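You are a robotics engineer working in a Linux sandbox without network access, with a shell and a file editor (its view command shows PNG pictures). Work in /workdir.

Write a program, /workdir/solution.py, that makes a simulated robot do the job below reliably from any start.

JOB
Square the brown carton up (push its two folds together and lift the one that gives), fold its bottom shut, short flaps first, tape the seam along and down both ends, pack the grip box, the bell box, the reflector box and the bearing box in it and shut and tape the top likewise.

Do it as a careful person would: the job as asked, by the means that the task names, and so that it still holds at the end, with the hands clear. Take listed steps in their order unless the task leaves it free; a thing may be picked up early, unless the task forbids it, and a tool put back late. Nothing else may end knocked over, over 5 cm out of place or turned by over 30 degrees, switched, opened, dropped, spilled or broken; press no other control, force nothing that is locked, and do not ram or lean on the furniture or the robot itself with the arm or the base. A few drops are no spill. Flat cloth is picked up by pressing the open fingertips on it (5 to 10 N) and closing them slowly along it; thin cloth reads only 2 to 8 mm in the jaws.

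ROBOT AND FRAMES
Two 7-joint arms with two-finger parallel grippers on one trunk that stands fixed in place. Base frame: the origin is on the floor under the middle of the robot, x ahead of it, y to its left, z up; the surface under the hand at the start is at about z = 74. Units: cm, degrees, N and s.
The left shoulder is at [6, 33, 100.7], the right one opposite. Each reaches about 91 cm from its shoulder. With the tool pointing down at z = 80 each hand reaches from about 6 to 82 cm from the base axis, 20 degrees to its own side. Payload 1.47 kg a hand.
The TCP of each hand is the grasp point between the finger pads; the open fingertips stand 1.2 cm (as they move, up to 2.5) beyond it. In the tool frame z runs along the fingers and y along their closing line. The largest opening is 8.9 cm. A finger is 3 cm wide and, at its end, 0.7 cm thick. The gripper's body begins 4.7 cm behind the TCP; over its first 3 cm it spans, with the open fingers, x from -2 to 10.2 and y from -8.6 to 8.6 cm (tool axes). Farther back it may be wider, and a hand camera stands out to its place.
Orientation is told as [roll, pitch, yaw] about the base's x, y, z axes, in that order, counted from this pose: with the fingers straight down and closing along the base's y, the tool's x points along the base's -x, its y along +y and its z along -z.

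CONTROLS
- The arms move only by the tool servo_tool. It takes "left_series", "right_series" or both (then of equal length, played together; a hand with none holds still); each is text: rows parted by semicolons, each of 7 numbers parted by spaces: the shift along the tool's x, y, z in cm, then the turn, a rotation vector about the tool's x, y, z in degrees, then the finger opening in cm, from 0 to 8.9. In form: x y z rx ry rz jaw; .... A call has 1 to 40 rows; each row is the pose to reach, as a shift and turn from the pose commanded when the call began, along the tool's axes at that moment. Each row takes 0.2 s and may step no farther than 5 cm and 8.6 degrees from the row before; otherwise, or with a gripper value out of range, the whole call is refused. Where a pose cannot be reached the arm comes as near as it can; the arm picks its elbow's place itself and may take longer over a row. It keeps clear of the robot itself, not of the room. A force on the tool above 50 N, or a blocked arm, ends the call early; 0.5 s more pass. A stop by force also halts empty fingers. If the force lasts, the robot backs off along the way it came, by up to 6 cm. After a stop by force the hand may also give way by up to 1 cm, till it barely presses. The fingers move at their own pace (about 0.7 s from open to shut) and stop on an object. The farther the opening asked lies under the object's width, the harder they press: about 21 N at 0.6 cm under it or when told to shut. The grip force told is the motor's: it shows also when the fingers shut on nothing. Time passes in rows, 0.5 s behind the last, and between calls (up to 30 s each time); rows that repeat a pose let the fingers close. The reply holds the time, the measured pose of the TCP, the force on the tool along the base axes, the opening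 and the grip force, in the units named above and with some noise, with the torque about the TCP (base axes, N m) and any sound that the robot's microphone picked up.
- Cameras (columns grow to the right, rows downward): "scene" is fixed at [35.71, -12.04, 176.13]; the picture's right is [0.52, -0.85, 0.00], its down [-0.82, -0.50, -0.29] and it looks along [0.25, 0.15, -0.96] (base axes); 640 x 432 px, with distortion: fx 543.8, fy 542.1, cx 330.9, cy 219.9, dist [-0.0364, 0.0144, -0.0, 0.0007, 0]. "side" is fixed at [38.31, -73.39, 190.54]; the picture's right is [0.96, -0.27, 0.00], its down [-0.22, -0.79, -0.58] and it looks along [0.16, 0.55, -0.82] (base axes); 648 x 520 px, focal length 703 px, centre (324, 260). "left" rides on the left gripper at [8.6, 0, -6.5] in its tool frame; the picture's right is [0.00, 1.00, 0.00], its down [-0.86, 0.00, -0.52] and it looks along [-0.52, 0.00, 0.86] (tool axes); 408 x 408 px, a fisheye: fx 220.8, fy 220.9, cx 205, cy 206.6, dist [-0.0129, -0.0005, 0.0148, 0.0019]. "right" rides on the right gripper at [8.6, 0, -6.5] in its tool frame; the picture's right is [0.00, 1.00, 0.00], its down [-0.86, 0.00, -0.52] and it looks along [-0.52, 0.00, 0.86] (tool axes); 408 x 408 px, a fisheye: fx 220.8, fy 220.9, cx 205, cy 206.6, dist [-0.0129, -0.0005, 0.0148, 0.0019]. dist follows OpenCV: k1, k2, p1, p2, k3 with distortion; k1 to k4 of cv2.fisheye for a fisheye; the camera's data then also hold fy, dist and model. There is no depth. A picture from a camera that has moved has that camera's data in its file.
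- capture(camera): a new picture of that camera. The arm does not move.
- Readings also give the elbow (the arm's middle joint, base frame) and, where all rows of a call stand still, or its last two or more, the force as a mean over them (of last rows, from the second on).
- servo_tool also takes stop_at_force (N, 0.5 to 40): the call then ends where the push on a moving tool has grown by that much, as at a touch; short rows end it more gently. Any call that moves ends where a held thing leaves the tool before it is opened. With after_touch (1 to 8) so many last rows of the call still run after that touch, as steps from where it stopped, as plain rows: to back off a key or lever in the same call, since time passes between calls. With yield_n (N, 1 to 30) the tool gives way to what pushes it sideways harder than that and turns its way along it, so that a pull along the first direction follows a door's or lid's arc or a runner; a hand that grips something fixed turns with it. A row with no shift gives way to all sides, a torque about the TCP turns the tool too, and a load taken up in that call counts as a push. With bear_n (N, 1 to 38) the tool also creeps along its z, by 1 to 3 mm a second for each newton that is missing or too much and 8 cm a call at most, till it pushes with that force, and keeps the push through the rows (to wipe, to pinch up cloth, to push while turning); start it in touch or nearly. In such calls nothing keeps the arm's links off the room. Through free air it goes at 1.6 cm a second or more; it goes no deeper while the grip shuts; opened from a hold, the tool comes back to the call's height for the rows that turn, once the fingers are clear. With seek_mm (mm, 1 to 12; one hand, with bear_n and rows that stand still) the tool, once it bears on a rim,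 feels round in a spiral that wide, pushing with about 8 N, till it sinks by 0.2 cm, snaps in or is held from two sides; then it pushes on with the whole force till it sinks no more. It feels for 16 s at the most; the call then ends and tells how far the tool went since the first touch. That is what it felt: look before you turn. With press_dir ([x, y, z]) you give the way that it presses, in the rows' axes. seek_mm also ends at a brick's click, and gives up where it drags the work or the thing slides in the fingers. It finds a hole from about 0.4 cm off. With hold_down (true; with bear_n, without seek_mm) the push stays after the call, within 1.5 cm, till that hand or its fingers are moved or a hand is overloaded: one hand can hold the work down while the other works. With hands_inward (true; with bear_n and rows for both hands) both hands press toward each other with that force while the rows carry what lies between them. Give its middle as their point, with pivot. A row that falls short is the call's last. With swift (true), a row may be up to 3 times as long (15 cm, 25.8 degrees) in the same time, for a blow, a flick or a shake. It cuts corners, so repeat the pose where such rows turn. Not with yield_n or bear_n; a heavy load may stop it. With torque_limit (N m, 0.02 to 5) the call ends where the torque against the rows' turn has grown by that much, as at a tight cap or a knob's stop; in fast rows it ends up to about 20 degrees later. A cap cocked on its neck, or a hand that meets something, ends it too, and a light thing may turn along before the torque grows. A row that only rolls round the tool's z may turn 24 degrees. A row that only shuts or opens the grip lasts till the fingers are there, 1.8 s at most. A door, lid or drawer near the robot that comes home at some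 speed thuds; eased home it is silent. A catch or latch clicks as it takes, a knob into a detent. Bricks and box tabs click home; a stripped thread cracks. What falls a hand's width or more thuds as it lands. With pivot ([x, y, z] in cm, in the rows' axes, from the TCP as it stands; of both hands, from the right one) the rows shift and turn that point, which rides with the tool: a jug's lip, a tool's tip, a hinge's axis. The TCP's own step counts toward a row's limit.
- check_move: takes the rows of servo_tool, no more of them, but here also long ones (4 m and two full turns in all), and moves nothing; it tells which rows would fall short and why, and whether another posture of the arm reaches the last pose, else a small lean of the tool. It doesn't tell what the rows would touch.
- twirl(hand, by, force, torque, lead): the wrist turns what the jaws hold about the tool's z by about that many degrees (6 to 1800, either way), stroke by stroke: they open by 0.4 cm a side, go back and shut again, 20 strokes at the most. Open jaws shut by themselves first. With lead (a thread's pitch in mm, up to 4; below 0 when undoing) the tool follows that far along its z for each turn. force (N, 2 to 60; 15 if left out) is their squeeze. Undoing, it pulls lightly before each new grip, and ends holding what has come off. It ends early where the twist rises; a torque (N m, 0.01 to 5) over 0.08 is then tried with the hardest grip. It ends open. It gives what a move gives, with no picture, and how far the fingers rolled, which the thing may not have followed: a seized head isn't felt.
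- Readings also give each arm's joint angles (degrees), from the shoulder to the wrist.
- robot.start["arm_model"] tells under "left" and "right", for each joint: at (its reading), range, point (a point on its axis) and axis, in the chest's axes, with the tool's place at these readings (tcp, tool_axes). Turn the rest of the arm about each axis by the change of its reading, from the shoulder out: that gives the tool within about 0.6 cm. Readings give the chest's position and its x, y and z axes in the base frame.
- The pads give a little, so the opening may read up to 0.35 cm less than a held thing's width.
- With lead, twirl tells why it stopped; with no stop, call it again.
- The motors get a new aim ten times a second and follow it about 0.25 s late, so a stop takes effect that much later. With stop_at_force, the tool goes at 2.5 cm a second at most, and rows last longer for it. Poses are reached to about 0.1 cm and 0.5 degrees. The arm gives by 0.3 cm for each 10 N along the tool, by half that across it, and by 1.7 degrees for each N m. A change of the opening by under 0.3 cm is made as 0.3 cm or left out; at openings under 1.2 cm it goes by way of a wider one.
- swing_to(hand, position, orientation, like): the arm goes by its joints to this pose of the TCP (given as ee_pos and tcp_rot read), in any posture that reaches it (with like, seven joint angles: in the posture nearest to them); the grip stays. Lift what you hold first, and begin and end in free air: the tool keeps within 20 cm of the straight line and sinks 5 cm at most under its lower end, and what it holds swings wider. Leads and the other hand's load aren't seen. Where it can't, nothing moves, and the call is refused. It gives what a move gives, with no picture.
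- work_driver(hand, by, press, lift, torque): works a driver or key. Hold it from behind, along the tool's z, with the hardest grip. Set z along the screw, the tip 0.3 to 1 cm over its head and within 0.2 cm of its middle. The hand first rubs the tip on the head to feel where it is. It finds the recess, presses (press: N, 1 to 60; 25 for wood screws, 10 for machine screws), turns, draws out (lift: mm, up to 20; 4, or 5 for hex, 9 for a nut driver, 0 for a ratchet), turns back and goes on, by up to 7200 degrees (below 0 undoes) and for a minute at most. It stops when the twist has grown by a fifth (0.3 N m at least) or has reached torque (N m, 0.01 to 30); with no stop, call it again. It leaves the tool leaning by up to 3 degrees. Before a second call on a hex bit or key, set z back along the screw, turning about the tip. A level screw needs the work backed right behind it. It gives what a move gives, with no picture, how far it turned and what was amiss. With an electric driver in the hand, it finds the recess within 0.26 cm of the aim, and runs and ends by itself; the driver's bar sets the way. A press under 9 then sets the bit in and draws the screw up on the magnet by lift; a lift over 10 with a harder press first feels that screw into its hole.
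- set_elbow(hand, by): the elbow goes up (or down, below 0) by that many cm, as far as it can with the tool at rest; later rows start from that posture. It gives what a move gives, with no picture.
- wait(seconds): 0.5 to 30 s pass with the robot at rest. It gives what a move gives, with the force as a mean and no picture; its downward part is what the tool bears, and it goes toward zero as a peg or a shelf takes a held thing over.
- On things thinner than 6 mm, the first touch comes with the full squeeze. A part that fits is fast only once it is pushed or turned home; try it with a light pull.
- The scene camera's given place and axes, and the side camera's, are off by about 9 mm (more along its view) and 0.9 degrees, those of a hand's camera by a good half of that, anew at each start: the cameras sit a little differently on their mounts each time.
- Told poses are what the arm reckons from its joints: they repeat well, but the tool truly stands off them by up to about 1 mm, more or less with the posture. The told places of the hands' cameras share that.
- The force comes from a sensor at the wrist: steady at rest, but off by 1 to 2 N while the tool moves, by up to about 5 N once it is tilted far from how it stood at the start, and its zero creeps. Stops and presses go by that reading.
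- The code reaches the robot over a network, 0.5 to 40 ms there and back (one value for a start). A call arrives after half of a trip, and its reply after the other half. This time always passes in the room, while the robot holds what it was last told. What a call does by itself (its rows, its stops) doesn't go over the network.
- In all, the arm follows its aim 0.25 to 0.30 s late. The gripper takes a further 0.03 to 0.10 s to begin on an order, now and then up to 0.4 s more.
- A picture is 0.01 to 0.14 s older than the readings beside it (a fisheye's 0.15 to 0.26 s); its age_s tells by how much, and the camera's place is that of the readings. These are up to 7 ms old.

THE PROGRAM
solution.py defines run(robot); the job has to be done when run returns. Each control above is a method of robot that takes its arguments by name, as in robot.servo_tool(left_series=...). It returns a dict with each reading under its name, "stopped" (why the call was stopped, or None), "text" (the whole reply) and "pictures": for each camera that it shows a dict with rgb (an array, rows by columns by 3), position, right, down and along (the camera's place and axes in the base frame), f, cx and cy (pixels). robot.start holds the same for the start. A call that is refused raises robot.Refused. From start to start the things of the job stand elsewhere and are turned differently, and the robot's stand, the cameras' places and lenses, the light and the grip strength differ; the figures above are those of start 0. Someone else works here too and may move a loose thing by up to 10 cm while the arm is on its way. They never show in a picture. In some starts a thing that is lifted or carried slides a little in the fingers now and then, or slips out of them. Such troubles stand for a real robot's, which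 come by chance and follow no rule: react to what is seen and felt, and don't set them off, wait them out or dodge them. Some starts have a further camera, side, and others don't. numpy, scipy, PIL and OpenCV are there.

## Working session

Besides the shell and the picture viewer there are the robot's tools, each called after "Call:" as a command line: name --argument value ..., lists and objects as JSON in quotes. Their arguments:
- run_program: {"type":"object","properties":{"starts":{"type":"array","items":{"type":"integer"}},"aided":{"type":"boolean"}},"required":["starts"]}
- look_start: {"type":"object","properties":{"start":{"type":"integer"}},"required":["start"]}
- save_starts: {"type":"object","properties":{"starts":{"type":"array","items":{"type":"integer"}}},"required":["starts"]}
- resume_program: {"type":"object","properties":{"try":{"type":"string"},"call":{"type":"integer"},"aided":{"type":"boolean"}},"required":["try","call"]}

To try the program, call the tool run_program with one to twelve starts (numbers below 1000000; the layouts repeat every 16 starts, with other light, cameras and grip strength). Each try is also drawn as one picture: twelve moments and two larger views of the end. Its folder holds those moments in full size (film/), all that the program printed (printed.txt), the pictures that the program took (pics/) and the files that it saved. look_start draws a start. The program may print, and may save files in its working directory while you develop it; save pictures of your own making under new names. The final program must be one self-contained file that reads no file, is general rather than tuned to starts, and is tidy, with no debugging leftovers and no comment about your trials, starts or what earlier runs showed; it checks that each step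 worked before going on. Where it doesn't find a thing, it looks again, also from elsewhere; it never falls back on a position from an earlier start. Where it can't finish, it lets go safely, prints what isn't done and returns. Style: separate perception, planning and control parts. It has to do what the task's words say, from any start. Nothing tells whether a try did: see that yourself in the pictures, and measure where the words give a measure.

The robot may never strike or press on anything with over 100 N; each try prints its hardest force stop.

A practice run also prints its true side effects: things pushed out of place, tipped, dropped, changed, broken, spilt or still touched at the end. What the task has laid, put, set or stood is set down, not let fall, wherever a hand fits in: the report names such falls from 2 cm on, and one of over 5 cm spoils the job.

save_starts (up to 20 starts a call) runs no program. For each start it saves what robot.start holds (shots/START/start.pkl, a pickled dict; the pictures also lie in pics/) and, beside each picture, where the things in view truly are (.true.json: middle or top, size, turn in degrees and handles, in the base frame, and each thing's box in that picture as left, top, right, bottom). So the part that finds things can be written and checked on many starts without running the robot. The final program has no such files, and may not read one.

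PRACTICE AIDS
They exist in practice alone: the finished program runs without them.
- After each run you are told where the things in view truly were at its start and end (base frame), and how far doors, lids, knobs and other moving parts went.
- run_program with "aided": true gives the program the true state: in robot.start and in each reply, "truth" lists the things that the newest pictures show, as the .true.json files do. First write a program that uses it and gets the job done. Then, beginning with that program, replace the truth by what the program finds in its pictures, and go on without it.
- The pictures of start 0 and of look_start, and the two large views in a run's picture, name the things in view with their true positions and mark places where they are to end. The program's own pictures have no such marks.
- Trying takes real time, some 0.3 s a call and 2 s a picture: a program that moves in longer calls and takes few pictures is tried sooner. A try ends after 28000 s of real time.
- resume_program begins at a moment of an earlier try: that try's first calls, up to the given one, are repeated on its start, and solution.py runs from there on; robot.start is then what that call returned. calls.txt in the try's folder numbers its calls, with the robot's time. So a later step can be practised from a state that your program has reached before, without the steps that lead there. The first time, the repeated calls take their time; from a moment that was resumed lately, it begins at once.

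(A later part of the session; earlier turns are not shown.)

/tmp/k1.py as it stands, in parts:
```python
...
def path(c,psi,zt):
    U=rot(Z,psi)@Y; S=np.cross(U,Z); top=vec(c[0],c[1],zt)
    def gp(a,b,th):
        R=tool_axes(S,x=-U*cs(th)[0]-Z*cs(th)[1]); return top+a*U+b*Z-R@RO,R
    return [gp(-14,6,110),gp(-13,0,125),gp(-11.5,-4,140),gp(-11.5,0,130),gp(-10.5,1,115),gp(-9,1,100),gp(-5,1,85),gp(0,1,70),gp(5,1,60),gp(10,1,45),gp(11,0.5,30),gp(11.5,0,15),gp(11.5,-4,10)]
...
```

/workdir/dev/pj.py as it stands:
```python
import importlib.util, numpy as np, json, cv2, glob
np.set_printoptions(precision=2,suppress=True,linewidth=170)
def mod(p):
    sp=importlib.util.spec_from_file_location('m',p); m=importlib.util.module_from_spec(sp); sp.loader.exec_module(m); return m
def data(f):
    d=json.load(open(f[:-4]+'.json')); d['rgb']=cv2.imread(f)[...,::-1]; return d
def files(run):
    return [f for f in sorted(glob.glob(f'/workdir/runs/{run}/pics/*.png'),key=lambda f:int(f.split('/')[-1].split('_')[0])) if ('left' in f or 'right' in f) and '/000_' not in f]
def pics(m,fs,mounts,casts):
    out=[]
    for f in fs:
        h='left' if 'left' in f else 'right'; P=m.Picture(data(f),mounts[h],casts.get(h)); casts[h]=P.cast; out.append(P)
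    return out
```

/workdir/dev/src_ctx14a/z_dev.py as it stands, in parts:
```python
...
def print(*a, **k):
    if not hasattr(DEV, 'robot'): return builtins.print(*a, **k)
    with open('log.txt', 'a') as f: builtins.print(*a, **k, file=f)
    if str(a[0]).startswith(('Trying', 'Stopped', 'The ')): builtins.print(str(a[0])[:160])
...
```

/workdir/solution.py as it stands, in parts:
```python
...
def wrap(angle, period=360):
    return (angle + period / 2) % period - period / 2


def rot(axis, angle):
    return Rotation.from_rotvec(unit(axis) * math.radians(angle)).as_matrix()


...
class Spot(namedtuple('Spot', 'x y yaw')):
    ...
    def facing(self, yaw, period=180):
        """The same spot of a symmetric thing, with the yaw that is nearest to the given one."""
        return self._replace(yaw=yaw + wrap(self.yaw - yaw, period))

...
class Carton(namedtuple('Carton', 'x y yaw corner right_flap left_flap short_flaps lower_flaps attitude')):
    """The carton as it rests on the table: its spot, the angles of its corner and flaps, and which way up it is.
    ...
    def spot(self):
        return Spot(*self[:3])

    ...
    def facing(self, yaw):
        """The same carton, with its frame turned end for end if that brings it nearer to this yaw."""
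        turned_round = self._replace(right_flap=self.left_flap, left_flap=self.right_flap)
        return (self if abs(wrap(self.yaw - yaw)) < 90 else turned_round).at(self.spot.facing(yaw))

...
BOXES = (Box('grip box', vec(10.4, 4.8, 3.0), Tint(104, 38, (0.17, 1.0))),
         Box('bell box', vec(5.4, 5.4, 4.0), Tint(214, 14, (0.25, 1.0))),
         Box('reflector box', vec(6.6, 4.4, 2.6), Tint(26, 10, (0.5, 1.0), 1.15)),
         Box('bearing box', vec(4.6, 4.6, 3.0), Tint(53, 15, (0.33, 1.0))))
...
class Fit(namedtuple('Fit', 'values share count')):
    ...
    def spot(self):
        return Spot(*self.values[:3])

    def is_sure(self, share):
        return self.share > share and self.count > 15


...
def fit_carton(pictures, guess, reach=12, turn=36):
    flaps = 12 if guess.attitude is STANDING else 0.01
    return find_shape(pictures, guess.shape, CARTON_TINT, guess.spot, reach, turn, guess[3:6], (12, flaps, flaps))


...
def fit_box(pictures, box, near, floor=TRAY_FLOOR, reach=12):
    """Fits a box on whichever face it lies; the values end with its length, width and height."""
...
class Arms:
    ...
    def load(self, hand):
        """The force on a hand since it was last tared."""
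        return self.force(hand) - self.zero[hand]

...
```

View /workdir/runs/070_start112/film.png

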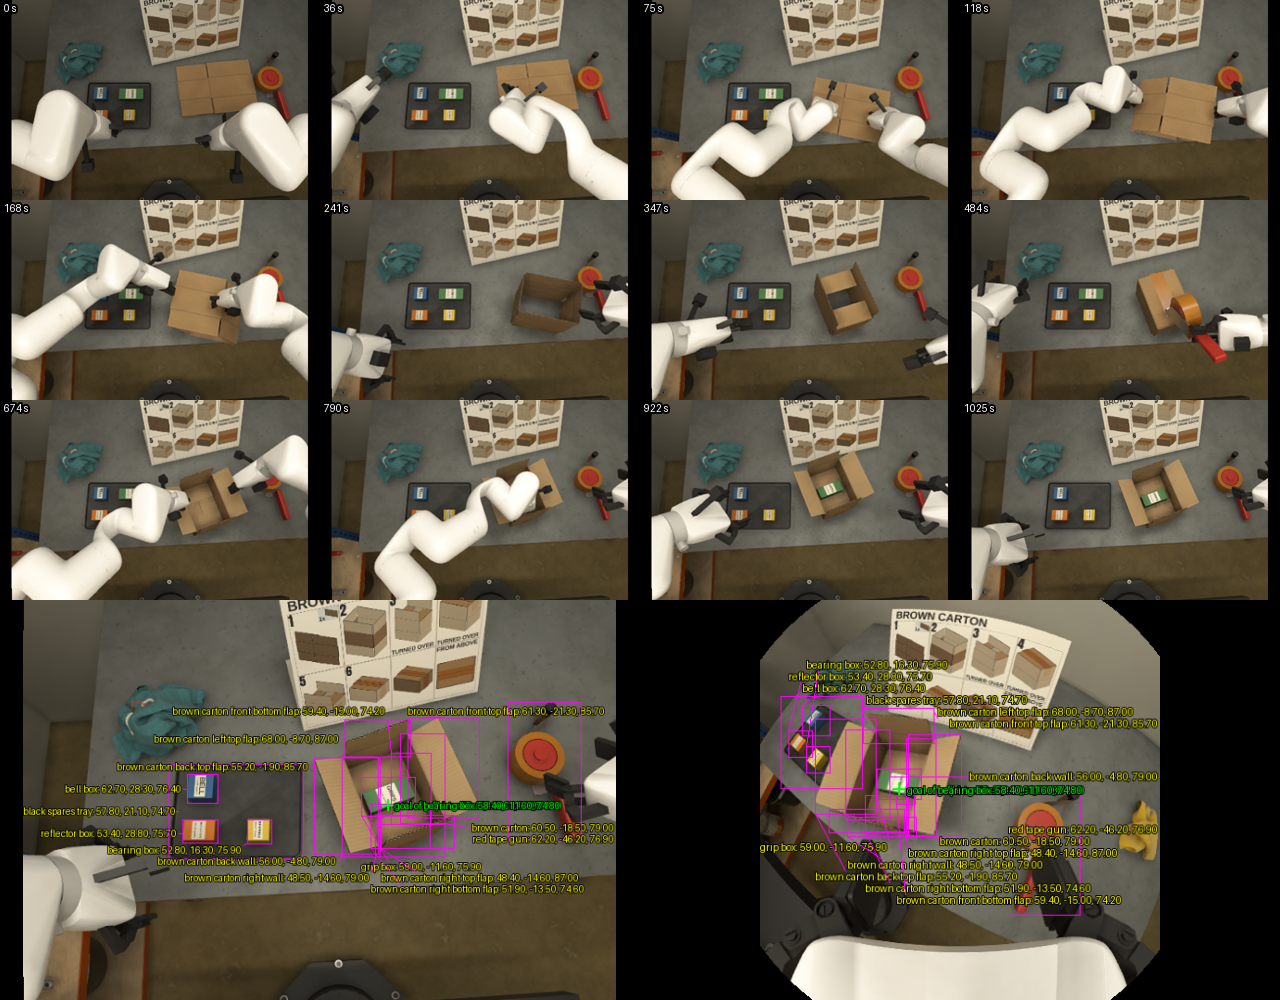

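```bash
cd /workdir; sed -n 428,525p dev/src/e_plan.py; sed -n 395,513p runs/070_start112/calls.txt | awk '{printf "%s:%s:%s ", $1,$2,substr($4,1,3)}' | fold -w 200; ls runs/070_start112/pics | grep png | sort -n | tail -45 | paste -sd' '; sed -n 55,126p dev/src/f_rig.py
```

```text
Slot = namedtuple('Slot', 'set_at across home')
SLOTS = {'grip box': Slot((-1.3, -1.6, -1.9), 0.3, -7.3), 'bell box': Slot((0.2, 0.7, -0.3, 1.2, -0.8), -3.6, None),
         'reflector box': Slot((1.8, 1.5, 2.1), 3.0, 7.2), 'bearing box': Slot((0, 0.5, -0.5, 1.0, -1.0), 3.0, None)}
FLARE = 54


def box_pose(box, tilt, floor, jaw):
    """The hand on a box, in the box's frame: the jaws close along y and the fingers tilt toward x."""
    R = leaning(-X, tilt, X)
    return Pose(Z * (floor + box.size[2] - 0.8) - (finger_length(box.size[1]) - 0.9) * R[:, 2], R, jaw)


def pick_plan(box, tilt, spot, toward, aside, lean):
    """Takes a box from its spot (in the base frame); the wrist leans toward the shoulder, and more so higher up.

    With the hand set aside, one finger goes down close to the box and so fits into a narrow gap.
    """
    down = tipped(spot.pose(shifted(box_pose(box, tilt, TRAY_FLOOR, box.size[1] + 1.7), aside * Y)), toward, lean)
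    near, over = shifted(down, 3.5 * Z), tipped(shifted(down, 19 * Z), toward, 12)
    return one('left', over=[over], near=[near], down=[down], lift=[pose._replace(jaw=0.0) for pose in (near, over)])


def put_plan(box, tilt, roll, place):
    """Sets a box down at a place in the carton; the wrist rolls toward the robot, and leans more higher up."""
    def pose(up, jaw=0.0):
        return tipped(place.pose(box_pose(box, tilt, CARTON_FLOOR + up, jaw)), X, roll)

    loose = box.size[1] + 0.9
    above = tipped(pose(18.5), X - Y, 14)
    return one('left', above=[above], inside=[pose(6.5)], set=[pose(box.size[1] / 2 * sin(abs(roll)))],
               rise=[pose(3.2, loose)], away=[pose(6.5, loose), above._replace(jaw=loose)])


def room_inside(poses):
    """How near a hand comes to the walls of the open carton and to its flaps, the long ones flared."""
    points = swept(poses)
    above = points[:, 2] - wall_middle(True) - LONG_HINGE
    beside = SHORT / 2 - np.abs(points[:, 1])
    beside = np.maximum(np.maximum(beside, beside * cos(FLARE) + above * sin(FLARE)), above - FLAP * cos(FLARE))
    return min(beside.min(), np.maximum(LONG / 2 - np.abs(points[:, 0]), above - FLAP).min())


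def push_plans(thing, home):
    """Closed fingers push a box, given as its block, along the carton's floor to its home.

    The wrist leans toward the robot, more or less, and rolls as far aside as gives the hand most room.
    """
    def plan(lean, roll):
        def pose(x, up):
            R = rot(Y, max(0, lean * (1 - x / 4))) @ leaning(-Y, roll, Y)
            return Pose(vec(x, across, CARTON_FLOOR + 0.55 * height + up) - finger_length(0) * R[:, 2], R, 0.0)

        over = tipped(pose(0, 18), X - Y, 10)
        return one('left', over=[over], near=[pose(0, 7), pose(behind, 3)], down=[pose(behind, 0)],
                   push=[pose(end, 0)], away=[pose(end - 2 * way, 0.5), pose(0, 5), over])

    way, (start, across, _), height = np.sign(home), thing.centre, 2 * thing.half[2]
    half = np.abs(thing.axes[0]) @ thing.half
    behind, end = start - way * (half + 1.9), home - way * half - (1.25 if way > 0 else -0.6)
    return [max((plan(lean, roll) for roll in range(0, 31, 2)),
                key=lambda plan: room_inside(plan['down']['left'] + plan['push']['left'])) for lean in (6, 9, 13)]


def free_places(box, packed):
    """Places to set a box down in the carton beside the packed blocks, each after its cost."""
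    def cost(place):
        home = place._replace(x=slot.home or place.x)
        points = np.vstack([place.point(body), place.point(fingers), home.point(body)])
        gap = min([(SHORT - length) / 2 - abs(place.y)] + [gap_beside(thing, points) for thing in packed])
        return 4 * math.exp(-gap / 0.3) + min(abs(place.y - slot.across), 3) + abs(place.x - slot.set_at[0]) / 2

    slot, (length, width, _) = SLOTS[box.name], box.size
    body, fingers = rectangle(length, width), rectangle(3, width + 3.2)
    places = [min((Spot(x, y, 90) for y in np.arange(-28, 29) * 0.15), key=cost) for x in slot.set_at]
    return [(cost(place), place) for place in places]


def put_choices(box, tilt, places):
    """The ways to put a box in with the hand at this tilt, each after its cost."""
    def tightness(plan):
        jaw = plan['rise']['left'][0].jaw
        room = room_inside([plan[name]['left'][0]._replace(jaw=jaw) for name in ('set', 'rise', 'inside')])
        return 4 * math.exp(-room / 0.5)

    for roll in (-5, 0, 8):
        plans = [put_plan(box, tilt, roll, place) for _, place in places]
        costs = [cost + tightness(plan) for (cost, _), plan in zip(places, plans)]
        if min(costs) < 9:
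            yield min(costs) + tilt / 60 + abs(roll) / 10, plans[np.argmin(costs)]


def inside_view():
    """The left hand's camera looks straight down into the carton."""
    return view_pose(vec(1, -1, CARTON_FLOOR + 29), vec(0, 0, CARTON_FLOOR), Y)


# ======================================================================================
# Planning: where to work, and which way
395:806.4:cap 396:806.4:cap 397:809.0:ser 398:810.4:swi 399:813.4:ser 400:813.4:cap 401:816.5:ser 402:818.5:swi 403:821.6:ser 404:821.6:cap 405:825.2:ser 406:827.2:ser 407:831.6:ser 408:833.5:ser 409:
834.8:ser 410:837.4:ser 411:838.9:swi 412:840.9:swi 413:843.0:ser 414:843.0:cap 415:843.0:cap 416:845.8:ser 417:847.2:swi 418:849.9:ser 419:849.9:cap 420:852.4:ser 421:853.5:swi 422:856.8:ser 423:856.
8:cap 424:859.6:ser 425:861.6:ser 426:865.0:ser 427:868.6:ser 428:871.3:ser 429:872.7:swi 430:873.5:swi 431:875.6:ser 432:875.6:cap 433:875.6:cap 434:878.2:ser 435:879.4:swi 436:880.6:swi 437:883.1:se
r 438:883.1:cap 439:883.1:cap 440:886.9:ser 441:889.1:swi 442:892.6:ser 443:892.6:cap 444:895.6:ser 445:896.6:swi 446:899.7:ser 447:899.7:cap 448:902.6:ser 449:904.5:ser 450:908.0:ser 451:911.6:ser 45
2:914.3:ser 453:915.7:swi 454:916.9:swi 455:919.0:ser 456:919.0:cap 457:919.1:cap 458:922.5:ser 459:924.5:swi 460:925.8:swi 461:928.2:ser 462:928.2:cap 463:928.2:cap 464:931.2:ser 465:932.7:swi 466:93
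5.8:ser 467:935.8:cap 468:939.8:ser 469:942.0:swi 470:945.1:ser 471:945.1:cap 472:948.7:ser 473:950.7:ser 474:955.2:ser 475:957.1:ser 476:958.5:ser 477:961.8:ser 478:963.2:swi 479:965.0:swi 480:967.1:
ser 481:967.1:cap 482:967.2:cap 483:970.7:ser 484:972.1:swi 485:974.8:ser 486:974.8:cap 487:977.4:ser 488:978.4:swi 489:981.5:ser 490:981.5:cap 491:984.0:ser 492:985.9:ser 493:989.4:ser 494:993.0:ser 
495:996.5:ser 496:998.6:swi 497:999.4:swi 498:1001.5:ser 499:1001.5:cap 500:1001.6:cap 501:1004.2:ser 502:1005.4:swi 503:1006.8:swi 504:1009.3:ser 505:1009.3:cap 506:1009.3:cap 507:1013.1:ser 508:1015
.3:swi 509:1018.1:ser 510:1018.1:cap 511:1019.8:ser 512:1022.2:ser 513:1024.7:ser 364_right.png 376_left.png 377_right.png 381_left.png 385_left.png 391_left.png 402_left.png 403_right.png 407_left.png 411_left.png 421_left.png 422_right.png 427_left.png 428_right.png 432_left.png 436_left.png 446_left.png 447_right.png 451_left.png 455_right.png 466_left.png 467_right.png 471_left.png 475_left.png 485_left.png 486_right.png 491_left.png 492_right.png 496_left.png 500_left.png 509_left.png 510_right.png 516_left.png 517_right.png 521_left.png 525_right.png 535_left.png 536_right.png 541_left.png 545_left.png 554_left.png 555_right.png 560_left.png 561_right.png 565_left.png
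        count = max(map(len, rows.values()))
        series = {}
        for hand, start in self.aim.items():
            numbers = [(*(start.R.T @ (row.p - start.p)), *turn_between(start.R, row.R), row.jaw)
                       for row in rows.get(hand, [start] * count)]
            series[hand + '_series'] = '; '.join(' '.join(f'{v:.4f}' for v in row) for row in numbers)
        try:
            self._take(self.robot.servo_tool(**series, **({'stop_at_force': touch} if touch else {})))
        except self.robot.Refused as refusal:
            raise Failed(f'a move is refused ({refusal})') from refusal
        short = [line for line in self.state['text'].splitlines() if 'out of reach' in line]
        why = self.state['stopped'] or (short[0] if short else None)
        self.aim.update({hand: path[-1] for hand, path in rows.items()})
        if why:
            print('    stop:', why[:200], *([[self.state[h + '_joint angles'] for h in HANDS]] if short or 'limit' in why else []))  #DEV
            self.aim.update({hand: self.pose(hand)._replace(jaw=self.aim[hand].jaw)
                             for hand in (HANDS if self.state['stopped'] else rows)})
        return why

    def move(self, stride=3.0, twist=7.0, rest=0, touch=None, **poses):
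        """Moves each named hand in straight lines through its poses, then rests for some rows.

        With touch, it stops where the push has grown by so many newtons and returns True.
        """
        poses = {hand: [path] if isinstance(path, Pose) else list(path) for hand, path in poses.items()}
        poses = {hand: [self.models[hand].within_reach(pose, -0.6) for pose in path] for hand, path in poses.items()}
        rows = {hand: path + path[-1:] * rest for hand, path in between(self.aim, poses, stride, twist).items()}
        ends = self.aim | {hand: path[-1] for hand, path in poses.items()}
        for _ in range(40):
            if not any(rows.values()):
                return False
            why = self._call({hand: path[:40] for hand, path in rows.items()}, touch)
            if why and 'as much as was asked' in why:
                return True
            if why and not is_harmless(why):
                raise Failed(why)
            done = max(1, int(re.search(r'row (\d+)', why)[1])) if why else 40
            rows = {hand: path[done:] for hand, path in rows.items()}
            if self.state['stopped']:
                count = max(1, *map(len, rows.values()))
                rows = {hand: rows.get(hand) or [end] * count for hand, end in ends.items()}
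            if why:
                rows = between(self.aim, rows, stride, twist)
        raise Failed('a hand does not get to where it is sent')

    def feel_in(self, stage, touch=6.0):
        """Goes through a stage in which nothing ought to be met."""
        if self.move(stride=1.0, rest=1, touch=touch, **stage):
            raise Failed('a hand met something on its way in')

    def press(self, force, ways, limit, give=GIVE):
        """Moves each hand along its way until it pushes with that force; gives the shift of each."""
        gone = dict.fromkeys(ways, 0.0)
        for _ in range(12):
            lack = {hand: force + self.load(hand) @ way for hand, way in ways.items()}
            print('    press', force, np.round(list(lack.values()), 1), np.round(list(gone.values()), 2))  #DEV
            if max(map(abs, lack.values())) < 0.8 + 0.08 * force:
                return {hand: gone[hand] * way for hand, way in ways.items()}
            step = {hand: np.clip(lack[hand] * give, -0.6, 0.6) for hand in ways}
            gone = {hand: gone[hand] + step[hand] for hand in ways}
            if max(map(abs, gone.values())) > limit:
                break
            self.move(0.3, rest=3, **{hand: shifted(self.aim[hand], step[hand] * way) for hand, way in ways.items()})
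        raise Failed('the hands do not feel what they should press on')

    def grip(self, **jaws):
        self.move(rest=4, **{hand: self.aim[hand]._replace(jaw=jaw) for hand, jaw in jaws.items()})

    def wait(self, seconds):
        """Lets time pass; both hands keep their push."""
        self.move(rest=round(seconds / 0.2), **self.aim)
```

```bash
cd /workdir; cat > /tmp/ins.py <<'EOF'
import sys; sys.path.insert(0,'/workdir/dev')
from pj import *
m=mod('/workdir/solution.py')
def inside(run, guess, boxes=(0,2)):
    fs=[f for f in files(run) if 'left' in f]
    casts={}; mounts={'left':np.zeros(6)}
    for k,f in enumerate(fs):
        d=json.load(open(f[:-4]+'.json'))
        if k==0: pics(m,[f],mounts,casts)
        if not (abs(d['position'][2]-m.CARTON_FLOOR-29)<0.7 and d['along'][2]<-0.99): continue
        P=pics(m,[f],mounts,casts)
        yaw=np.degrees(np.arctan2(d['right'][1],d['right'][0]))
        c=m.Carton(d['position'][0],d['position'][1],180+m.wrap(yaw-180,180),90,-55,-55,0,90,m.STANDING)
        fit=m.fit_carton(P,c); spot=fit.spot.facing(c.yaw)
        out=[]
        for b in boxes:
            g=m.fit_box(P,m.BOXES[b],spot._replace(yaw=spot.yaw+90),m.CARTON_FLOOR,9)
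            x,y,_=(g.spot.centre-spot.centre)@m.rot(m.Z,spot.yaw)
            if g.is_sure(0.5) and abs(x)<10 and abs(y)<7: out.append((b,round(x,2),round(y,2),round(m.wrap(g.spot.yaw-spot.yaw-90,180))))
        print(run,f.split('/')[-1],np.round(spot,1),round(fit.share,2),[tuple(map(float,o)) for o in out],flush=True)
if __name__=='__main__':
    for r in sys.argv[1:]: inside(r,None)
EOF
(for s in 112 104 105 106 107 108 109 110 111 113 114 115; do echo 070_start$s; done) | xargs -P 6 -I{} sh -c 'python /tmp/ins.py {} > /tmp/ins_{}.txt 2>&1'; cat /tmp/ins_070_start112.txt; for s in 104 105 106 107 108 109 110 111 113 114 115; do head -1 /tmp/ins_070_start$s.txt; grep "(2.0" /tmp/ins_070_start$s.txt | head -1; done; nproc
```

```text
2
```

```bash
cd /workdir; cat runs/070_start112/pics/407_left.json; grep -n "def view_pose" -A10 dev/src/*.py; grep -n "def within_reach" -A10 dev/src/d_kin.py
```

```text
{"position": [53.68, -14.05, 103.6], "right": [-0.9591, -0.281, -0.0334], "down": [-0.2789, 0.9191, 0.2782], "along": [-0.0475, 0.2761, -0.96], "f": 220.8, "cx": 205.0, "cy": 206.6, "fy": 220.9, "dist": [-0.0129, -0.0005, 0.0148, 0.0019], "model": "fisheye", "age_s": 0.255}dev/src/d_kin.py:107:def view_pose(eye, target, up, jaw=8.8):
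dev/src/d_kin.py-108-    """The pose that puts the hand's camera at eye, with the target clear of the fingers in its picture."""
dev/src/d_kin.py-109-    R = axes_from(target - eye, up) @ rot(Y, 13)
dev/src/d_kin.py-110-    return Pose(eye - R @ CAMERA_IN_TOOL, R, jaw)
37:    def within_reach(self, pose, margin=1.0):
38-        """The pose, drawn toward the shoulder as far as it has to be."""
39-        for _ in range(6):
40-            lack = margin - self.spare(pose.p, pose.R[:, 2])
41-            if lack > 0:
42-                pose = shifted(pose, lack * unit(level(self.shoulder + 25 * X - pose.p + WRIST_BACK * pose.R[:, 2])))
43-        return pose
44-
45-    def forward(self, q):
46-        """Tool place, tool axes, joint points and joint axes for each row of joint angles."""
47-        turn = np.tile(np.eye(3), (len(q), 1, 1))
```

```bash
cd /workdir; sed -i "s/d\['along'\]\[2\]<-0.99/d['along'][2]<-0.95/" /tmp/ins.py; time (for s in 112 104 105 106 107 108 109 110 111 113 114 115; do echo 070_start$s; done) | xargs -P 2 -I{} sh -c 'python /tmp/ins.py {} > /tmp/ins_{}.txt 2>&1'; cat /tmp/ins_070_start112.txt; for s in 104 105 106 107 108 109 110 111 113 114 115; do grep "(0.0" /tmp/ins_070_start$s.txt | head -1; grep "(2.0" /tmp/ins_070_start$s.txt | head -1; done
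```

```text
070_start112 407_left.png [ 54.  -14.2 199.5] 0.51 [(0.0, -0.92, 0.39, -3.0)]
070_start112 432_left.png [ 58.  -12.9 197.8] 0.44 [(0.0, -1.32, 0.41, 0.0)]
070_start112 451_left.png [ 63.1 -11.2 195.5] 0.51 [(0.0, -0.07, 0.55, 2.0)]
070_start112 471_left.png [ 53.7 -12.7 199.2] 0.49 [(0.0, -1.33, 0.43, -1.0)]
070_start112 496_left.png [ 57.3 -11.5 202.3] 0.52 [(0.0, -1.5, 0.49, -2.0)]
070_start112 521_left.png [ 62.6  -9.4 196.5] 0.58 [(0.0, -0.05, 0.58, 3.0)]
070_start112 541_left.png [ 53.8 -12.8 198.5] 0.44 [(0.0, -1.32, 0.43, 0.0)]
070_start112 565_left.png [ 57.6 -11.4 198.7] 0.43 [(0.0, -1.28, 0.41, 0.0)]
070_start104 433_left.png [ 59.4 -12.2 189.2] 0.64 [(0.0, -1.04, 0.35, 0.0)]
070_start104 512_left.png [ 59.6 -12.2 189.2] 0.55 [(0.0, -7.89, 0.5, 1.0), (2.0, 1.13, 3.53, -1.0)]
070_start105 432_left.png [ 54.7 -18.1 194.5] 0.55 [(0.0, -0.81, 0.43, 0.0)]
070_start105 512_left.png [ 54.9 -17.9 194.2] 0.7 [(0.0, -7.68, 0.66, 2.0), (2.0, 1.79, 3.73, 1.0)]
070_start106 433_left.png [ 54.8 -17.6 192.8] 0.61 [(0.0, -0.91, 0.37, 1.0)]
070_start106 512_left.png [ 55.1 -17.9 193.9] 0.64 [(0.0, -7.74, 0.4, 2.0), (2.0, 1.77, 3.86, -1.0)]
070_start107 433_left.png [ 63.4   1.8 173.3] 0.85 [(0.0, -1.06, 0.34, 0.0)]
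070_start107 512_left.png [ 63.9   1.9 173.1] 0.87 [(0.0, -7.67, 0.61, -1.0), (2.0, 1.39, 3.4, 0.0)]
070_start108 426_left.png [ 58.5 -16.7 186.4] 0.52 [(0.0, -1.08, 0.22, -1.0)]
070_start108 505_left.png [ 58.9 -16.6 187.3] 0.54 [(0.0, -7.14, 0.43, -4.0), (2.0, 1.75, 2.83, -1.0)]
070_start109 429_left.png [ 58.   -9.5 190.2] 0.29 [(0.0, -1.85, 0.1, -2.0)]
070_start109 546_left.png [ 60.3 -12.8 212.1] 0.32 [(0.0, -6.86, -0.79, -24.0), (2.0, 2.74, -0.96, -20.0)]
070_start110 407_left.png [ 55.2 -16.6 195.1] 0.5 [(0.0, -1.32, 0.27, 0.0)]
070_start110 486_left.png [ 55.6 -16.3 195.2] 0.7 [(0.0, -7.88, 0.45, 2.0), (2.0, 1.11, 3.3, 0.0)]
070_start111 439_left.png [ 57.9 -17.6 187.1] 0.46 [(0.0, -0.98, 0.26, -1.0)]
070_start111 518_left.png [ 58.1 -17.5 187. ] 0.52 [(0.0, -7.18, 0.66, -2.0), (2.0, 1.59, 3.12, -2.0)]
070_start113 427_left.png [ 54.6 -17.4 192.3] 0.74 [(0.0, -1.05, 0.3, 0.0)]
070_start113 506_left.png [ 54.8 -17.2 192.3] 0.74 [(0.0, -7.52, 0.53, 0.0), (2.0, 1.33, 2.66, 1.0)]
070_start114 436_left.png [ 64.5  -3.3 176.3] 0.57 [(0.0, -1.17, 0.31, -1.0)]
070_start114 575_left.png [ 64.8  -3.4 176.2] 0.74 [(0.0, -7.63, 0.58, -1.0), (2.0, 1.02, 3.03, 0.0)]
070_start115 507_left.png [ 54.9 -14.  195.2] 0.89 [(0.0, -1.14, 0.22, 0.0)]
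070_start115 585_left.png [ 55.1 -13.9 195.2] 0.92 [(0.0, -7.82, 0.41, 2.0), (2.0, 1.3, 3.41, 0.0)]
real	0m46.850s
user	1m26.082s
sys	0m0.773s
```

```bash
cd /workdir; cat dev/mkstate.py; sed -n 1,121p dev/src/z_dev.py; sed -n 335,396p runs/070_start112/calls.txt | awk '{printf "%s:%s:%s ", $1,$2,substr($4,1,3)}' | fold -w 200
```

```text
"""state blob for a run of a final build: mk(run, n, calls, carton tuple, **more)"""
exec(open('/workdir/dev/pj.py').read())
import pickle,zlib,base64
def mk(run,n,calls,carton,gun_home=False,**more):
    m=mod('/tmp/new.py'); mounts={h:np.zeros(6) for h in m.HANDS}; casts={}; P=pics(m,files(run)[:8],mounts,casts)
    fit=m.fit_carton(P[:2],m.FLAT_CARTON.at(m.CARTON_AREA),35,90); c=m.FLAT_CARTON.at(fit.spot.facing(90))
    f2=m.fit_outline(P,c.shape,m.CARTON_TINT,c[:3],[3,3,10],list(mounts.values()))
    B=m.Bench(P[:2],f2.spot); spots={'tape gun':m.fit_gun(P[1:2],m.GUN_AREA,30,180).spot}; B.note_gun(spots["tape gun"],m.HUB_UP)
    for b in m.BOXES:
        spots[b.name]=m.fit_box(P[:1]+P[2:5],b,m.BOX_AREA,reach=30).spot; B.note_box(b,spots[b.name])
    B.note_tray(np.median([spots[b.name] for b in m.BOXES],0))
    b=dict(n=n,calls=calls,start={},carton=carton,guesses=[carton],spots={k:v[:] for k,v in spots.items()},work=carton[:3],mounts=mounts,casts=casts,
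      aim={h:(np.zeros(3),np.eye(3),0) for h in m.HANDS},edge=B.edge,coloured=B.coloured,layers={k:(h,d<=0) for k,(h,d) in B.layers.items()},gun_home=gun_home and spots['tape gun'][:],**more)
    open(f'/workdir/runs/{run}/state_{n:02d}.txt','wb').write(base64.b64encode(zlib.compress(pickle.dumps(b)))); print(spots['tape gun'])


import pickle, zlib, base64, time, os, traceback
np.set_printoptions(precision=2, suppress=True, linewidth=170)
RESUME = None
STOP = 99
ENDS = 0
class Dev:
    def begin(s, robot):
        s.robot, s.calls, s.T, s.n, s.ns, s.ncart = robot, 0, {}, 0, 0, 0
        s.blob = pickle.loads(zlib.decompress(base64.b64decode(RESUME))) if RESUME else None
        if s.blob:
            s.calls = s.blob['calls']
            for k, v in s.blob['start'].items():
                if k not in robot.start: robot.start[k] = v
        s.start = {k: robot.start[k] for k in ('arm_model', 'chest position', 'chest axes')}
        s.take(robot.start)
        for name in ('servo_tool', 'swing_to', 'capture', 'wait', 'check_move'):
            def wrapped(f=getattr(robot, name), **k):
                s.calls += 1
                if s.calls > 1500: raise SystemError('call budget')
                r = f(**k); s.take(r); return r
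            setattr(robot, name, wrapped)
    def take(s, r):
        for t in r.get('truth') or []: s.T[t['name']] = t
        s.clock = r.get('clock', getattr(s, 'clock', 0))
    def true(s, name):
        t = s.T.get(name) or s.T.get('red ' + name)
        return '' if not t else f"TRUE {t.get('handles', [t.get('centre')])[0]} {t.get('yaw')} tilt {t.get('tilt')}"
    def shot(s, hand, data, eyes):
        s.last = {**data, 'rgb': np.asarray(data['rgb'])}
        s.ns += 1
        ok, png = cv2.imencode('.png', s.last['rgb'][..., ::-1])
        pickle.dump((s.calls, hand, {**s.last, 'rgb': png}, eyes.mounts[hand].copy(), eyes.arms.pose(hand)[:], list(s.T.values())), open('shots.pkl', 'ab'))
    def carton(s, guess, fit, pictures):
        c = guess if fit is None else Carton(*fit.values, *guess[6:])
        ims = []
        for P in pictures:
            im = np.clip(P.rgb * 120, 0, 255).astype(np.uint8)[..., ::-1].copy(); blocks = c.blocks()
            keep, px, n = outline(P, blocks, edge_marks(blocks, 0.7)); off = colour_edges(P, CARTON_TINT, px, n, 4)
            for p, o in zip(px, off): cv2.circle(im, tuple(np.round(p).astype(int).tolist()), 1, (0, 255, 0) if abs(o) < 1.3 else (255, 0, 255), -1)
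            ims.append(im[:320])
        cv2.imwrite(f'fit_{s.calls:04d}.jpg', np.hstack(ims))
        i = s.T.get('brown carton inside')
        if i: print('     TRUE', i.get('top') or i.get('centre'), i.get('yaw'), ' '.join(f"{''.join(w[0] for w in k.split()[2:])}={t['now']:.0f}" for k, t in sorted(s.T.items()) if k.startswith('brown') and 'now' in t))
    def gun(s, arms):
        t = s.T.get('red tape gun')
        if not t: return ''
        h = arms.pose('right'); A = h.R @ GRASP.R.T; o = h.p - A @ GRASP.p
        a, b = (vec(*t['handles'][0]) - o) @ A, (vec(*t['centre']) - o) @ A
        return f'TRUE handle {a} centre {b} pitch {-math.degrees(math.atan2(b[2] - a[2], b[0] - a[0])):.1f}'
    def roller(s, gun, spot):
        h = gun.arms.pose('right'); A = h.R @ GRASP.R.T; o = h.p - A @ GRASP.p
        return 'at ' + str((h.p + A @ (gun.slip[:3] + rot(Y, gun.slip[3]) @ (ROLLER - GRASP.p)) - spot.centre) @ rot(Z, spot.yaw))
    def failed(s, job):
        import sys
        print('     in', ' > '.join(f'{f.name}:{f.lineno}' for f in traceback.extract_tb(sys.exc_info()[2])[1:]), 'call', s.calls)
        s.robot.capture(camera='scene')
    def local(s, name):
        t, i = s.T.get(name), s.T.get('brown carton inside')
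        if not (t and i): return ''
        return f"TRUE {(vec(*t['centre']) - vec(*(i.get('top') or i.get('centre')))) @ rot(Z, wrap(i['yaw'], 180) + 180)} tilt {t.get('tilt')}"
    def ends(s, job):
        if not ENDS or getattr(s, 'ends_at', None) == job.carton[:3]: return
        s.ends_at = job.carton[:3]; c = job.carton; top = top_of(c.middle)
        R = leaning(X, 12, -X)
        job.eyes.look(left=c.spot.pose(Pose(vec(-18, -2, top + 15) - R @ CAMERA_IN_TOOL, R, 8.8)))
        job.eyes.look(left=c.spot.pose(view_pose(vec(22, -10, top + 14), vec(8, 0, top - 2), Z)))
    def skip(s, job, n, name):
        if s.blob and n < s.blob['n']: return True
        if s.blob and n == s.blob['n']:
            b = s.blob; tup = lambda c: c and Carton(*c[:8], {0: STANDING, 1: LYING, 2: ON_END}[c[8]])
            job.carton, job.guesses = tup(b['carton']), tuple(map(tup, b['guesses']))
            job.spots = {k: Spot(*v) for k, v in b['spots'].items()}; job.ends_taped = b.get('ends', job.ends_taped); job.handled = [x for x in BOXES if x.name in b.get('handled', ())]; job.inside = {k: Block(*v) for k, v in b.get('inside', {}).items()}
            job.eyes.casts = b.get('casts', {})
            job.work_spot = b['work'] and Spot(*b['work'])
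            for h in HANDS: job.eyes.mounts[h][:] = b['mounts'][h]; job.arms.aim[h] = Pose(*b['aim'][h])
            job.bench = Bench.__new__(Bench); B = job.bench
            B.ground = np.dstack([np.moveaxis(np.indices(B.SIZE), 0, -1) * B.CELL + B.CORNER, np.full(B.SIZE, TABLE)])
            B.edge, B.coloured, B.layers = b['edge'], b['coloured'], {}
            for k, (h, m) in b['layers'].items(): B._lay(k, h, m, 1)
            job.planner = Planner(job.arms.models, B)
            if b.get('gun_home'):
                job.gun_home = Spot(*b['gun_home'])
                for h in HANDS: job.arms.aim[h] = job.arms.pose(h)
                if PRE: pre(job)
        if n >= STOP: return True
        print(f'=== {n} {name}: call {s.calls} clock {s.clock} cpu {time.process_time():.0f}')
        if job.bench:
            tup = lambda c: c and (*c[:8], 0 if c.attitude is STANDING else 1 if c.attitude is LYING else 2)
            B = job.bench
            b = dict(n=n, calls=s.calls, start=s.start, carton=tup(job.carton), guesses=[tup(g) for g in job.guesses],
                     spots={k: v[:] for k, v in job.spots.items()}, ends=job.ends_taped, handled=[x.name for x in job.handled], inside={k: v[:] for k, v in job.inside.items()}, work=job.work_spot and job.work_spot[:],
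                     mounts=job.eyes.mounts, casts=job.eyes.casts, aim={h: a[:] for h, a in job.arms.aim.items()}, edge=B.edge, coloured=B.coloured,
                     layers={k: (h, d <= 0) for k, (h, d) in B.layers.items()})
            open(f'state_{n:02d}.txt', 'wb').write(base64.b64encode(zlib.compress(pickle.dumps(b))))
            if n == 1 and hasattr(B, 'rgb'):
                im = np.clip(B.rgb * 120, 0, 255).astype(np.uint8)[..., ::-1].copy()
                for k, (h, d) in B.layers.items():
                    cs = cv2.findContours((d <= 0).astype(np.uint8), cv2.RETR_EXTERNAL, cv2.CHAIN_APPROX_NONE)[0]
                    cv2.drawContours(im, cs, -1, {'board': (255, 0, 0), 'other things': (255, 0, 255), 'tray': (0, 255, 255)}.get(k, (0, 255, 0)), 1)
                im[int((B.edge - B.CORNER[0]) / B.CELL)] = (0, 0, 255)
                cv2.imwrite('bench.png', im[::-1, ::-1])
        return False
DEV = Dev()
import builtins
def print(*a, **k):
    if not hasattr(DEV, 'robot'): return builtins.print(*a, **k)
    with open('log.txt', 'a') as f: builtins.print(*a, **k, file=f)
    if str(a[0]).startswith(('Trying', 'Stopped', 'The ')): builtins.print(str(a[0])[:160])
PRE = 0
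def pre(job):
    arms = job.arms; job.gun_home, home = None, job.gun_home
    spot, lie = job.find_gun(); goal = Spot(*PRE); job.gun_home = home
    grasp = Pose(vec(4.5, 0, TABLE + 3.1), leaning(-X, 0, -X), 0.0); rim = vec(0, 7.7, TABLE)
    def plan(grasp):
        path = [spot.toward(goal, k).pose(grasp) for k in np.linspace(0, 1, 10)]
        path += [goal.pose(Pose(rim + R @ (grasp.p - rim), R @ grasp.R, 0.0)) for a in range(0, 81, 5) for R in [rot(X, -a)]]
        return haul_plan(path, 4.5, 14)
    plan = job.planner.choose([plan(grasp), plan(grasp._replace(R=leaning(-X, 10, X)))], HERE, ignore=job.bench.layers)
    arms.enter(paths_of(plan)); arms.tare('right'); job.haul(plan); arms.withdraw()
335:694.4:swi 336:696.5:ser 337:696.5:cap 338:698.5:ser 339:700.6:ser 340:702.3:ser 341:704.8:ser 342:708.0:ser 343:708.0:cap 344:710.2:ser 345:713.8:ser 346:715.5:ser 347:716.8:ser 348:719.1:ser 349:
722.0:ser 350:723.5:swi 351:724.3:swi 352:726.4:ser 353:726.4:cap 354:726.4:cap 355:729.1:ser 356:730.7:swi 357:734.4:ser 358:734.4:cap 359:738.3:ser 360:740.1:swi 361:743.2:ser 362:743.2:cap 363:746.
2:ser 364:748.1:ser 365:751.8:ser 366:755.5:ser 367:758.3:ser 368:759.8:swi 369:760.5:swi 370:763.4:ser 371:763.4:cap 372:763.4:cap 373:766.4:ser 374:767.6:swi 375:768.9:swi 376:771.4:ser 377:771.4:ca
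p 378:771.5:cap 379:775.3:ser 380:777.5:swi 381:780.4:ser 382:780.5:cap 383:783.2:ser 384:784.2:swi 385:787.4:ser 386:787.4:cap 387:790.0:ser 388:791.9:ser 389:795.4:ser 390:798.9:ser 391:801.7:ser 39
2:803.1:swi 393:804.3:swi 394:806.4:ser 395:806.4:cap 396:806.4:cap 
```

```bash
cd /workdir; grep -h "inside \(grip\|reflector\)" runs/0[45]*/log.txt | awk '{print}' | grep -v "\[ *-\?[5678]\." | cut -c1-150 | sort | uniq | head -50; grep -n "def _packings" -A10 dev/src/e_plan.py
```

```text
  inside grip box [-0.5  0.1  0.8] [10.4  4.8  3. ] 0.94 89 TRUE [-0.39  0.1   1.2 ] tilt 4
  inside grip box [-0.8  0.2  0.2] [10.4  4.8  3. ] 0.97 70 TRUE [-0.68  0.18  1.3 ] tilt 4
  inside grip box [-0.8  0.3 -0.2] [10.4  4.8  3. ] 0.97 92 TRUE [-0.53  0.25  1.3 ] tilt 4
  inside grip box [-0.8  0.4  0.2] [10.4  4.8  3. ] 0.94 60 TRUE [-0.61  0.4   1.3 ] tilt 4
  inside grip box [-0.9  0.3  0.1] [10.4  4.8  3. ] 0.99 94 TRUE [-0.75  0.29  1.3 ] tilt 5
  inside grip box [-0.9  0.3 -0. ] [10.4  4.8  3. ] 0.88 57 TRUE [-0.71  0.26  1.3 ] tilt 5
  inside grip box [-0.9  0.5 -0.3] [10.4  4.8  3. ] 0.94 66 TRUE [-1.15  0.52  1.3 ] tilt 5
  inside grip box [-1.   0.3  0. ] [10.4  4.8  3. ] 0.71 67 TRUE [-0.96  0.28  1.3 ] tilt 5
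  inside grip box [-1.   0.3  0.2] [10.4  4.8  3. ] 1.0 69 TRUE [-1.07  0.28  1.3 ] tilt 5
  inside grip box [-1.   0.4  0.1] [10.4  4.8  3. ] 0.8 76 TRUE [-0.93  0.42  1.3 ] tilt 5
  inside grip box [-1.   0.5 -0.1] [10.4  4.8  3. ] 0.95 90 TRUE [-0.9  0.5  1.3] tilt 5
  inside grip box [-1.1  0.   0.1] [10.4  4.8  3. ] 0.99 66 TRUE [-1.02  0.08  1.3 ] tilt 5
  inside grip box [-1.1  0.1  0.2] [10.4  4.8  3. ] 1.0 95 TRUE [-0.89  0.11  1.3 ] tilt 5
  inside grip box [-1.1  0.1 -0.3] [10.4  4.8  3. ] 0.98 93 TRUE [-0.88  0.19  1.3 ] tilt 5
  inside grip box [-1.1  0.2  0. ] [10.4  4.8  3. ] 0.92 87 TRUE [-0.97  0.26  1.3 ] tilt 5
  inside grip box [-1.1  0.2  0.1] [10.4  4.8  3. ] 0.91 86 TRUE [-1.08  0.21  1.3 ] tilt 5
  inside grip box [-1.1  0.3  0.4] [10.4  4.8  3. ] 0.89 58 TRUE [-0.98  0.24  1.3 ] tilt 5
  inside grip box [-1.1  0.4 -0. ] [10.4  4.8  3. ] 0.95 90 TRUE [-1.   0.4  1.3] tilt 5
  inside grip box [-1.2  0.1  0.1] [10.4  4.8  3. ] 0.84 62 TRUE [-1.11  0.11  1.3 ] tilt 5
  inside grip box [-1.2  0.2  0. ] [10.4  4.8  3. ] 1.0 76 TRUE [-1.1   0.08  1.3 ] tilt 5
  inside grip box [-1.2  0.2  0.2] [10.4  4.8  3. ] 0.36 24 TRUE [-0.85  0.31  1.3 ] tilt 5
  inside grip box [-1.2  0.2  0.2] [10.4  4.8  3. ] 0.86 61 TRUE [-1.11  0.13  1.3 ] tilt 5
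  inside grip box [-1.2  0.2 -0.3] [10.4  4.8  3. ] 1.0 95 TRUE [-1.1   0.22  1.3 ] tilt 5
  inside grip box [-1.2  0.3 -0.3] [10.4  4.8  3. ] 0.77 53 TRUE [-1.13  0.18  1.3 ] tilt 5
  inside grip box [-1.2  0.4 -0.3] [10.4  4.8  3. ] 0.97 92 TRUE [-1.06  0.43  1.3 ] tilt 5
  inside grip box [-1.2  0.5  0.4] [10.4  4.8  3. ] 0.96 91 TRUE [-1.06  0.43  1.3 ] tilt 5
  inside grip box [-1.3  0.5 -0.6] [10.4  4.8  3. ] 0.8 76 TRUE [-1.26  0.43  1.3 ] tilt 5
  inside grip box [-1.4  0.4 -0.1] [10.4  4.8  3. ] 0.99 75 TRUE [-1.21  0.28  1.3 ] tilt 5
  inside grip box [-1.4  0.4 -0.4] [10.4  4.8  3. ] 1.0 67 TRUE [-1.27  0.33  1.3 ] tilt 5
  inside grip box [-3.8  0.2 -0.1] [10.4  4.8  3. ] 0.88 65 TRUE [-3.54  0.23  1.4 ] tilt 0
721:    def _packings(self, box, spot, packed, cartons):
722-        """The pairs of plans to pick a box up and put it in, each after its costs for these spots of the carton."""
723-        places = free_places(box, packed)
724-        for tilt in range(0, 29, 4):
725-            puts = [(room + self.cost(plan, cartons, ignore=self.bench.layers), plan)
726-                    for room, plan in put_choices(box, tilt, places)]
727-            for picking, pick in self._picks(box, tilt, spot, cartons) if puts else ():
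728-                yield from ((picking + putting, pick, put) for putting, put in puts)
729-
730-    def packing(self, box, spot, packed, carton):
731-        """The best plans to pick a box up (in the base frame) and to put it in (in the carton's)."""
```

```bash
cd /workdir; grep -h "inside reflector" runs/0[45]*/log.txt | sed 's/.*TRUE//' | awk '{gsub(/\[/,""); if ($1<4) printf "%s(%s) ", $1, $NF}'; echo; grep -h -B14 "inside grip box \[-0.[58]" runs/0[45]*/log.txt | grep "confirm\|set \|width\|TRUE" | cut -c1-130 | head -40
```

```text
2.08(6) 1.49(5) 2.01(6) 1.65(5) 2.04(6) 1.34(5) 1.72(5) 1.23(5) 1.54(5) 2.3(7) 1.6(5) 1.97(6) 2.56(7) 1.39(5) 2.88(8) 1.53(5) 1.55(5) 1.67(5) 1.86(6) 1.87(6) 1.55(5) 2.05(6) 1.57(5) 2.14(6) 2.24(6) 1.67(5) 1.73(6) 
  find grip box [ 62.2  36.9 -90.5  10.4   4.8   3. ] 0.88 65 TRUE [62.1, 36.8, 75.9] 0.0 tilt 0
  confirm [-0.   0.2  0.2] 1.0 80
    width 4.72
    width 4.72
    width 4.72
  confirm [-0.1  0.1  0.1] 0.93 63
    set [-0.06 -0.03  0.12]
    width 4.72
     TRUE [63.2, 2.0, 74.8] 174.0 bbf=90 btf=-59 bw=92 fbf=90 ftf=-58 lbf=90 ltf=0 lw=88 rbf=90 rtf=0 rw=88
  inside grip box [-0.8  0.3 -0.2] [10.4  4.8  3. ] 0.97 92 TRUE [-0.53  0.25  1.3 ] tilt 4
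  find grip box [ 62.1  15.1 -93.1  10.4   4.8   3. ] 1.0 74 TRUE [62.0, 15.3, 75.9] 177.0 tilt 0
  confirm [-0.2  0.3  0.2] 1.0 74
    width 4.73
    width 4.73
    width 4.73
  confirm [-0.2 -0.1  0.1] 0.93 80
    set [-0.02 -0.06  0.04]
    width 4.73
     TRUE [54.5, -14.1, 74.8] -163.0 bbf=90 btf=-59 bw=92 fbf=90 ftf=-59 lbf=90 ltf=0 lw=88 rbf=91 rtf=0 rw=88
  inside grip box [-0.8  0.4  0.2] [10.4  4.8  3. ] 0.94 60 TRUE [-0.61  0.4   1.3 ] tilt 4
  find grip box [58.6  7.8  5.3 10.4  4.8  3. ] 0.99 74 TRUE [58.7, 8.0, 75.9] 95.0 tilt 0
  confirm [ 0.  -0.  -0.2] 0.92 77
    width 4.73
    width 4.73
    width 4.73
  confirm [-0.5  0.1  0. ] 0.85 74
    set [ 0.06 -0.04  0.03]
    width 4.73
     TRUE [54.5, -17.8, 74.8] -166.0 bbf=90 btf=-59 bw=92 fbf=90 ftf=-59 lbf=90 ltf=0 lw=88 rbf=90 rtf=0 rw=88
  inside grip box [-0.5  0.1  0.8] [10.4  4.8  3. ] 0.94 89 TRUE [-0.39  0.1   1.2 ] tilt 4
  find grip box [54.9  5.9  1.4 10.4  4.8  3. ] 0.96 72 TRUE [54.9, 6.0, 75.9] 91.0 tilt 0
  confirm [-0.  0.  0.] 0.95 71
    width 4.73
    width 4.73
    width 4.73
  confirm [-0.2  0.   0.1] 0.86 57
    set [ 0.03  0.06 -0.  ]
    width 4.73
     TRUE [54.0, -18.4, 74.8] -165.0 bbf=90 btf=-59 bw=92 fbf=90 ftf=-59 lbf=90 ltf=0 lw=88 rbf=90 rtf=0 rw=88
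  inside grip box [-0.8  0.2  0.2] [10.4  4.8  3. ] 0.97 70 TRUE [-0.68  0.18  1.3 ] tilt 4
```

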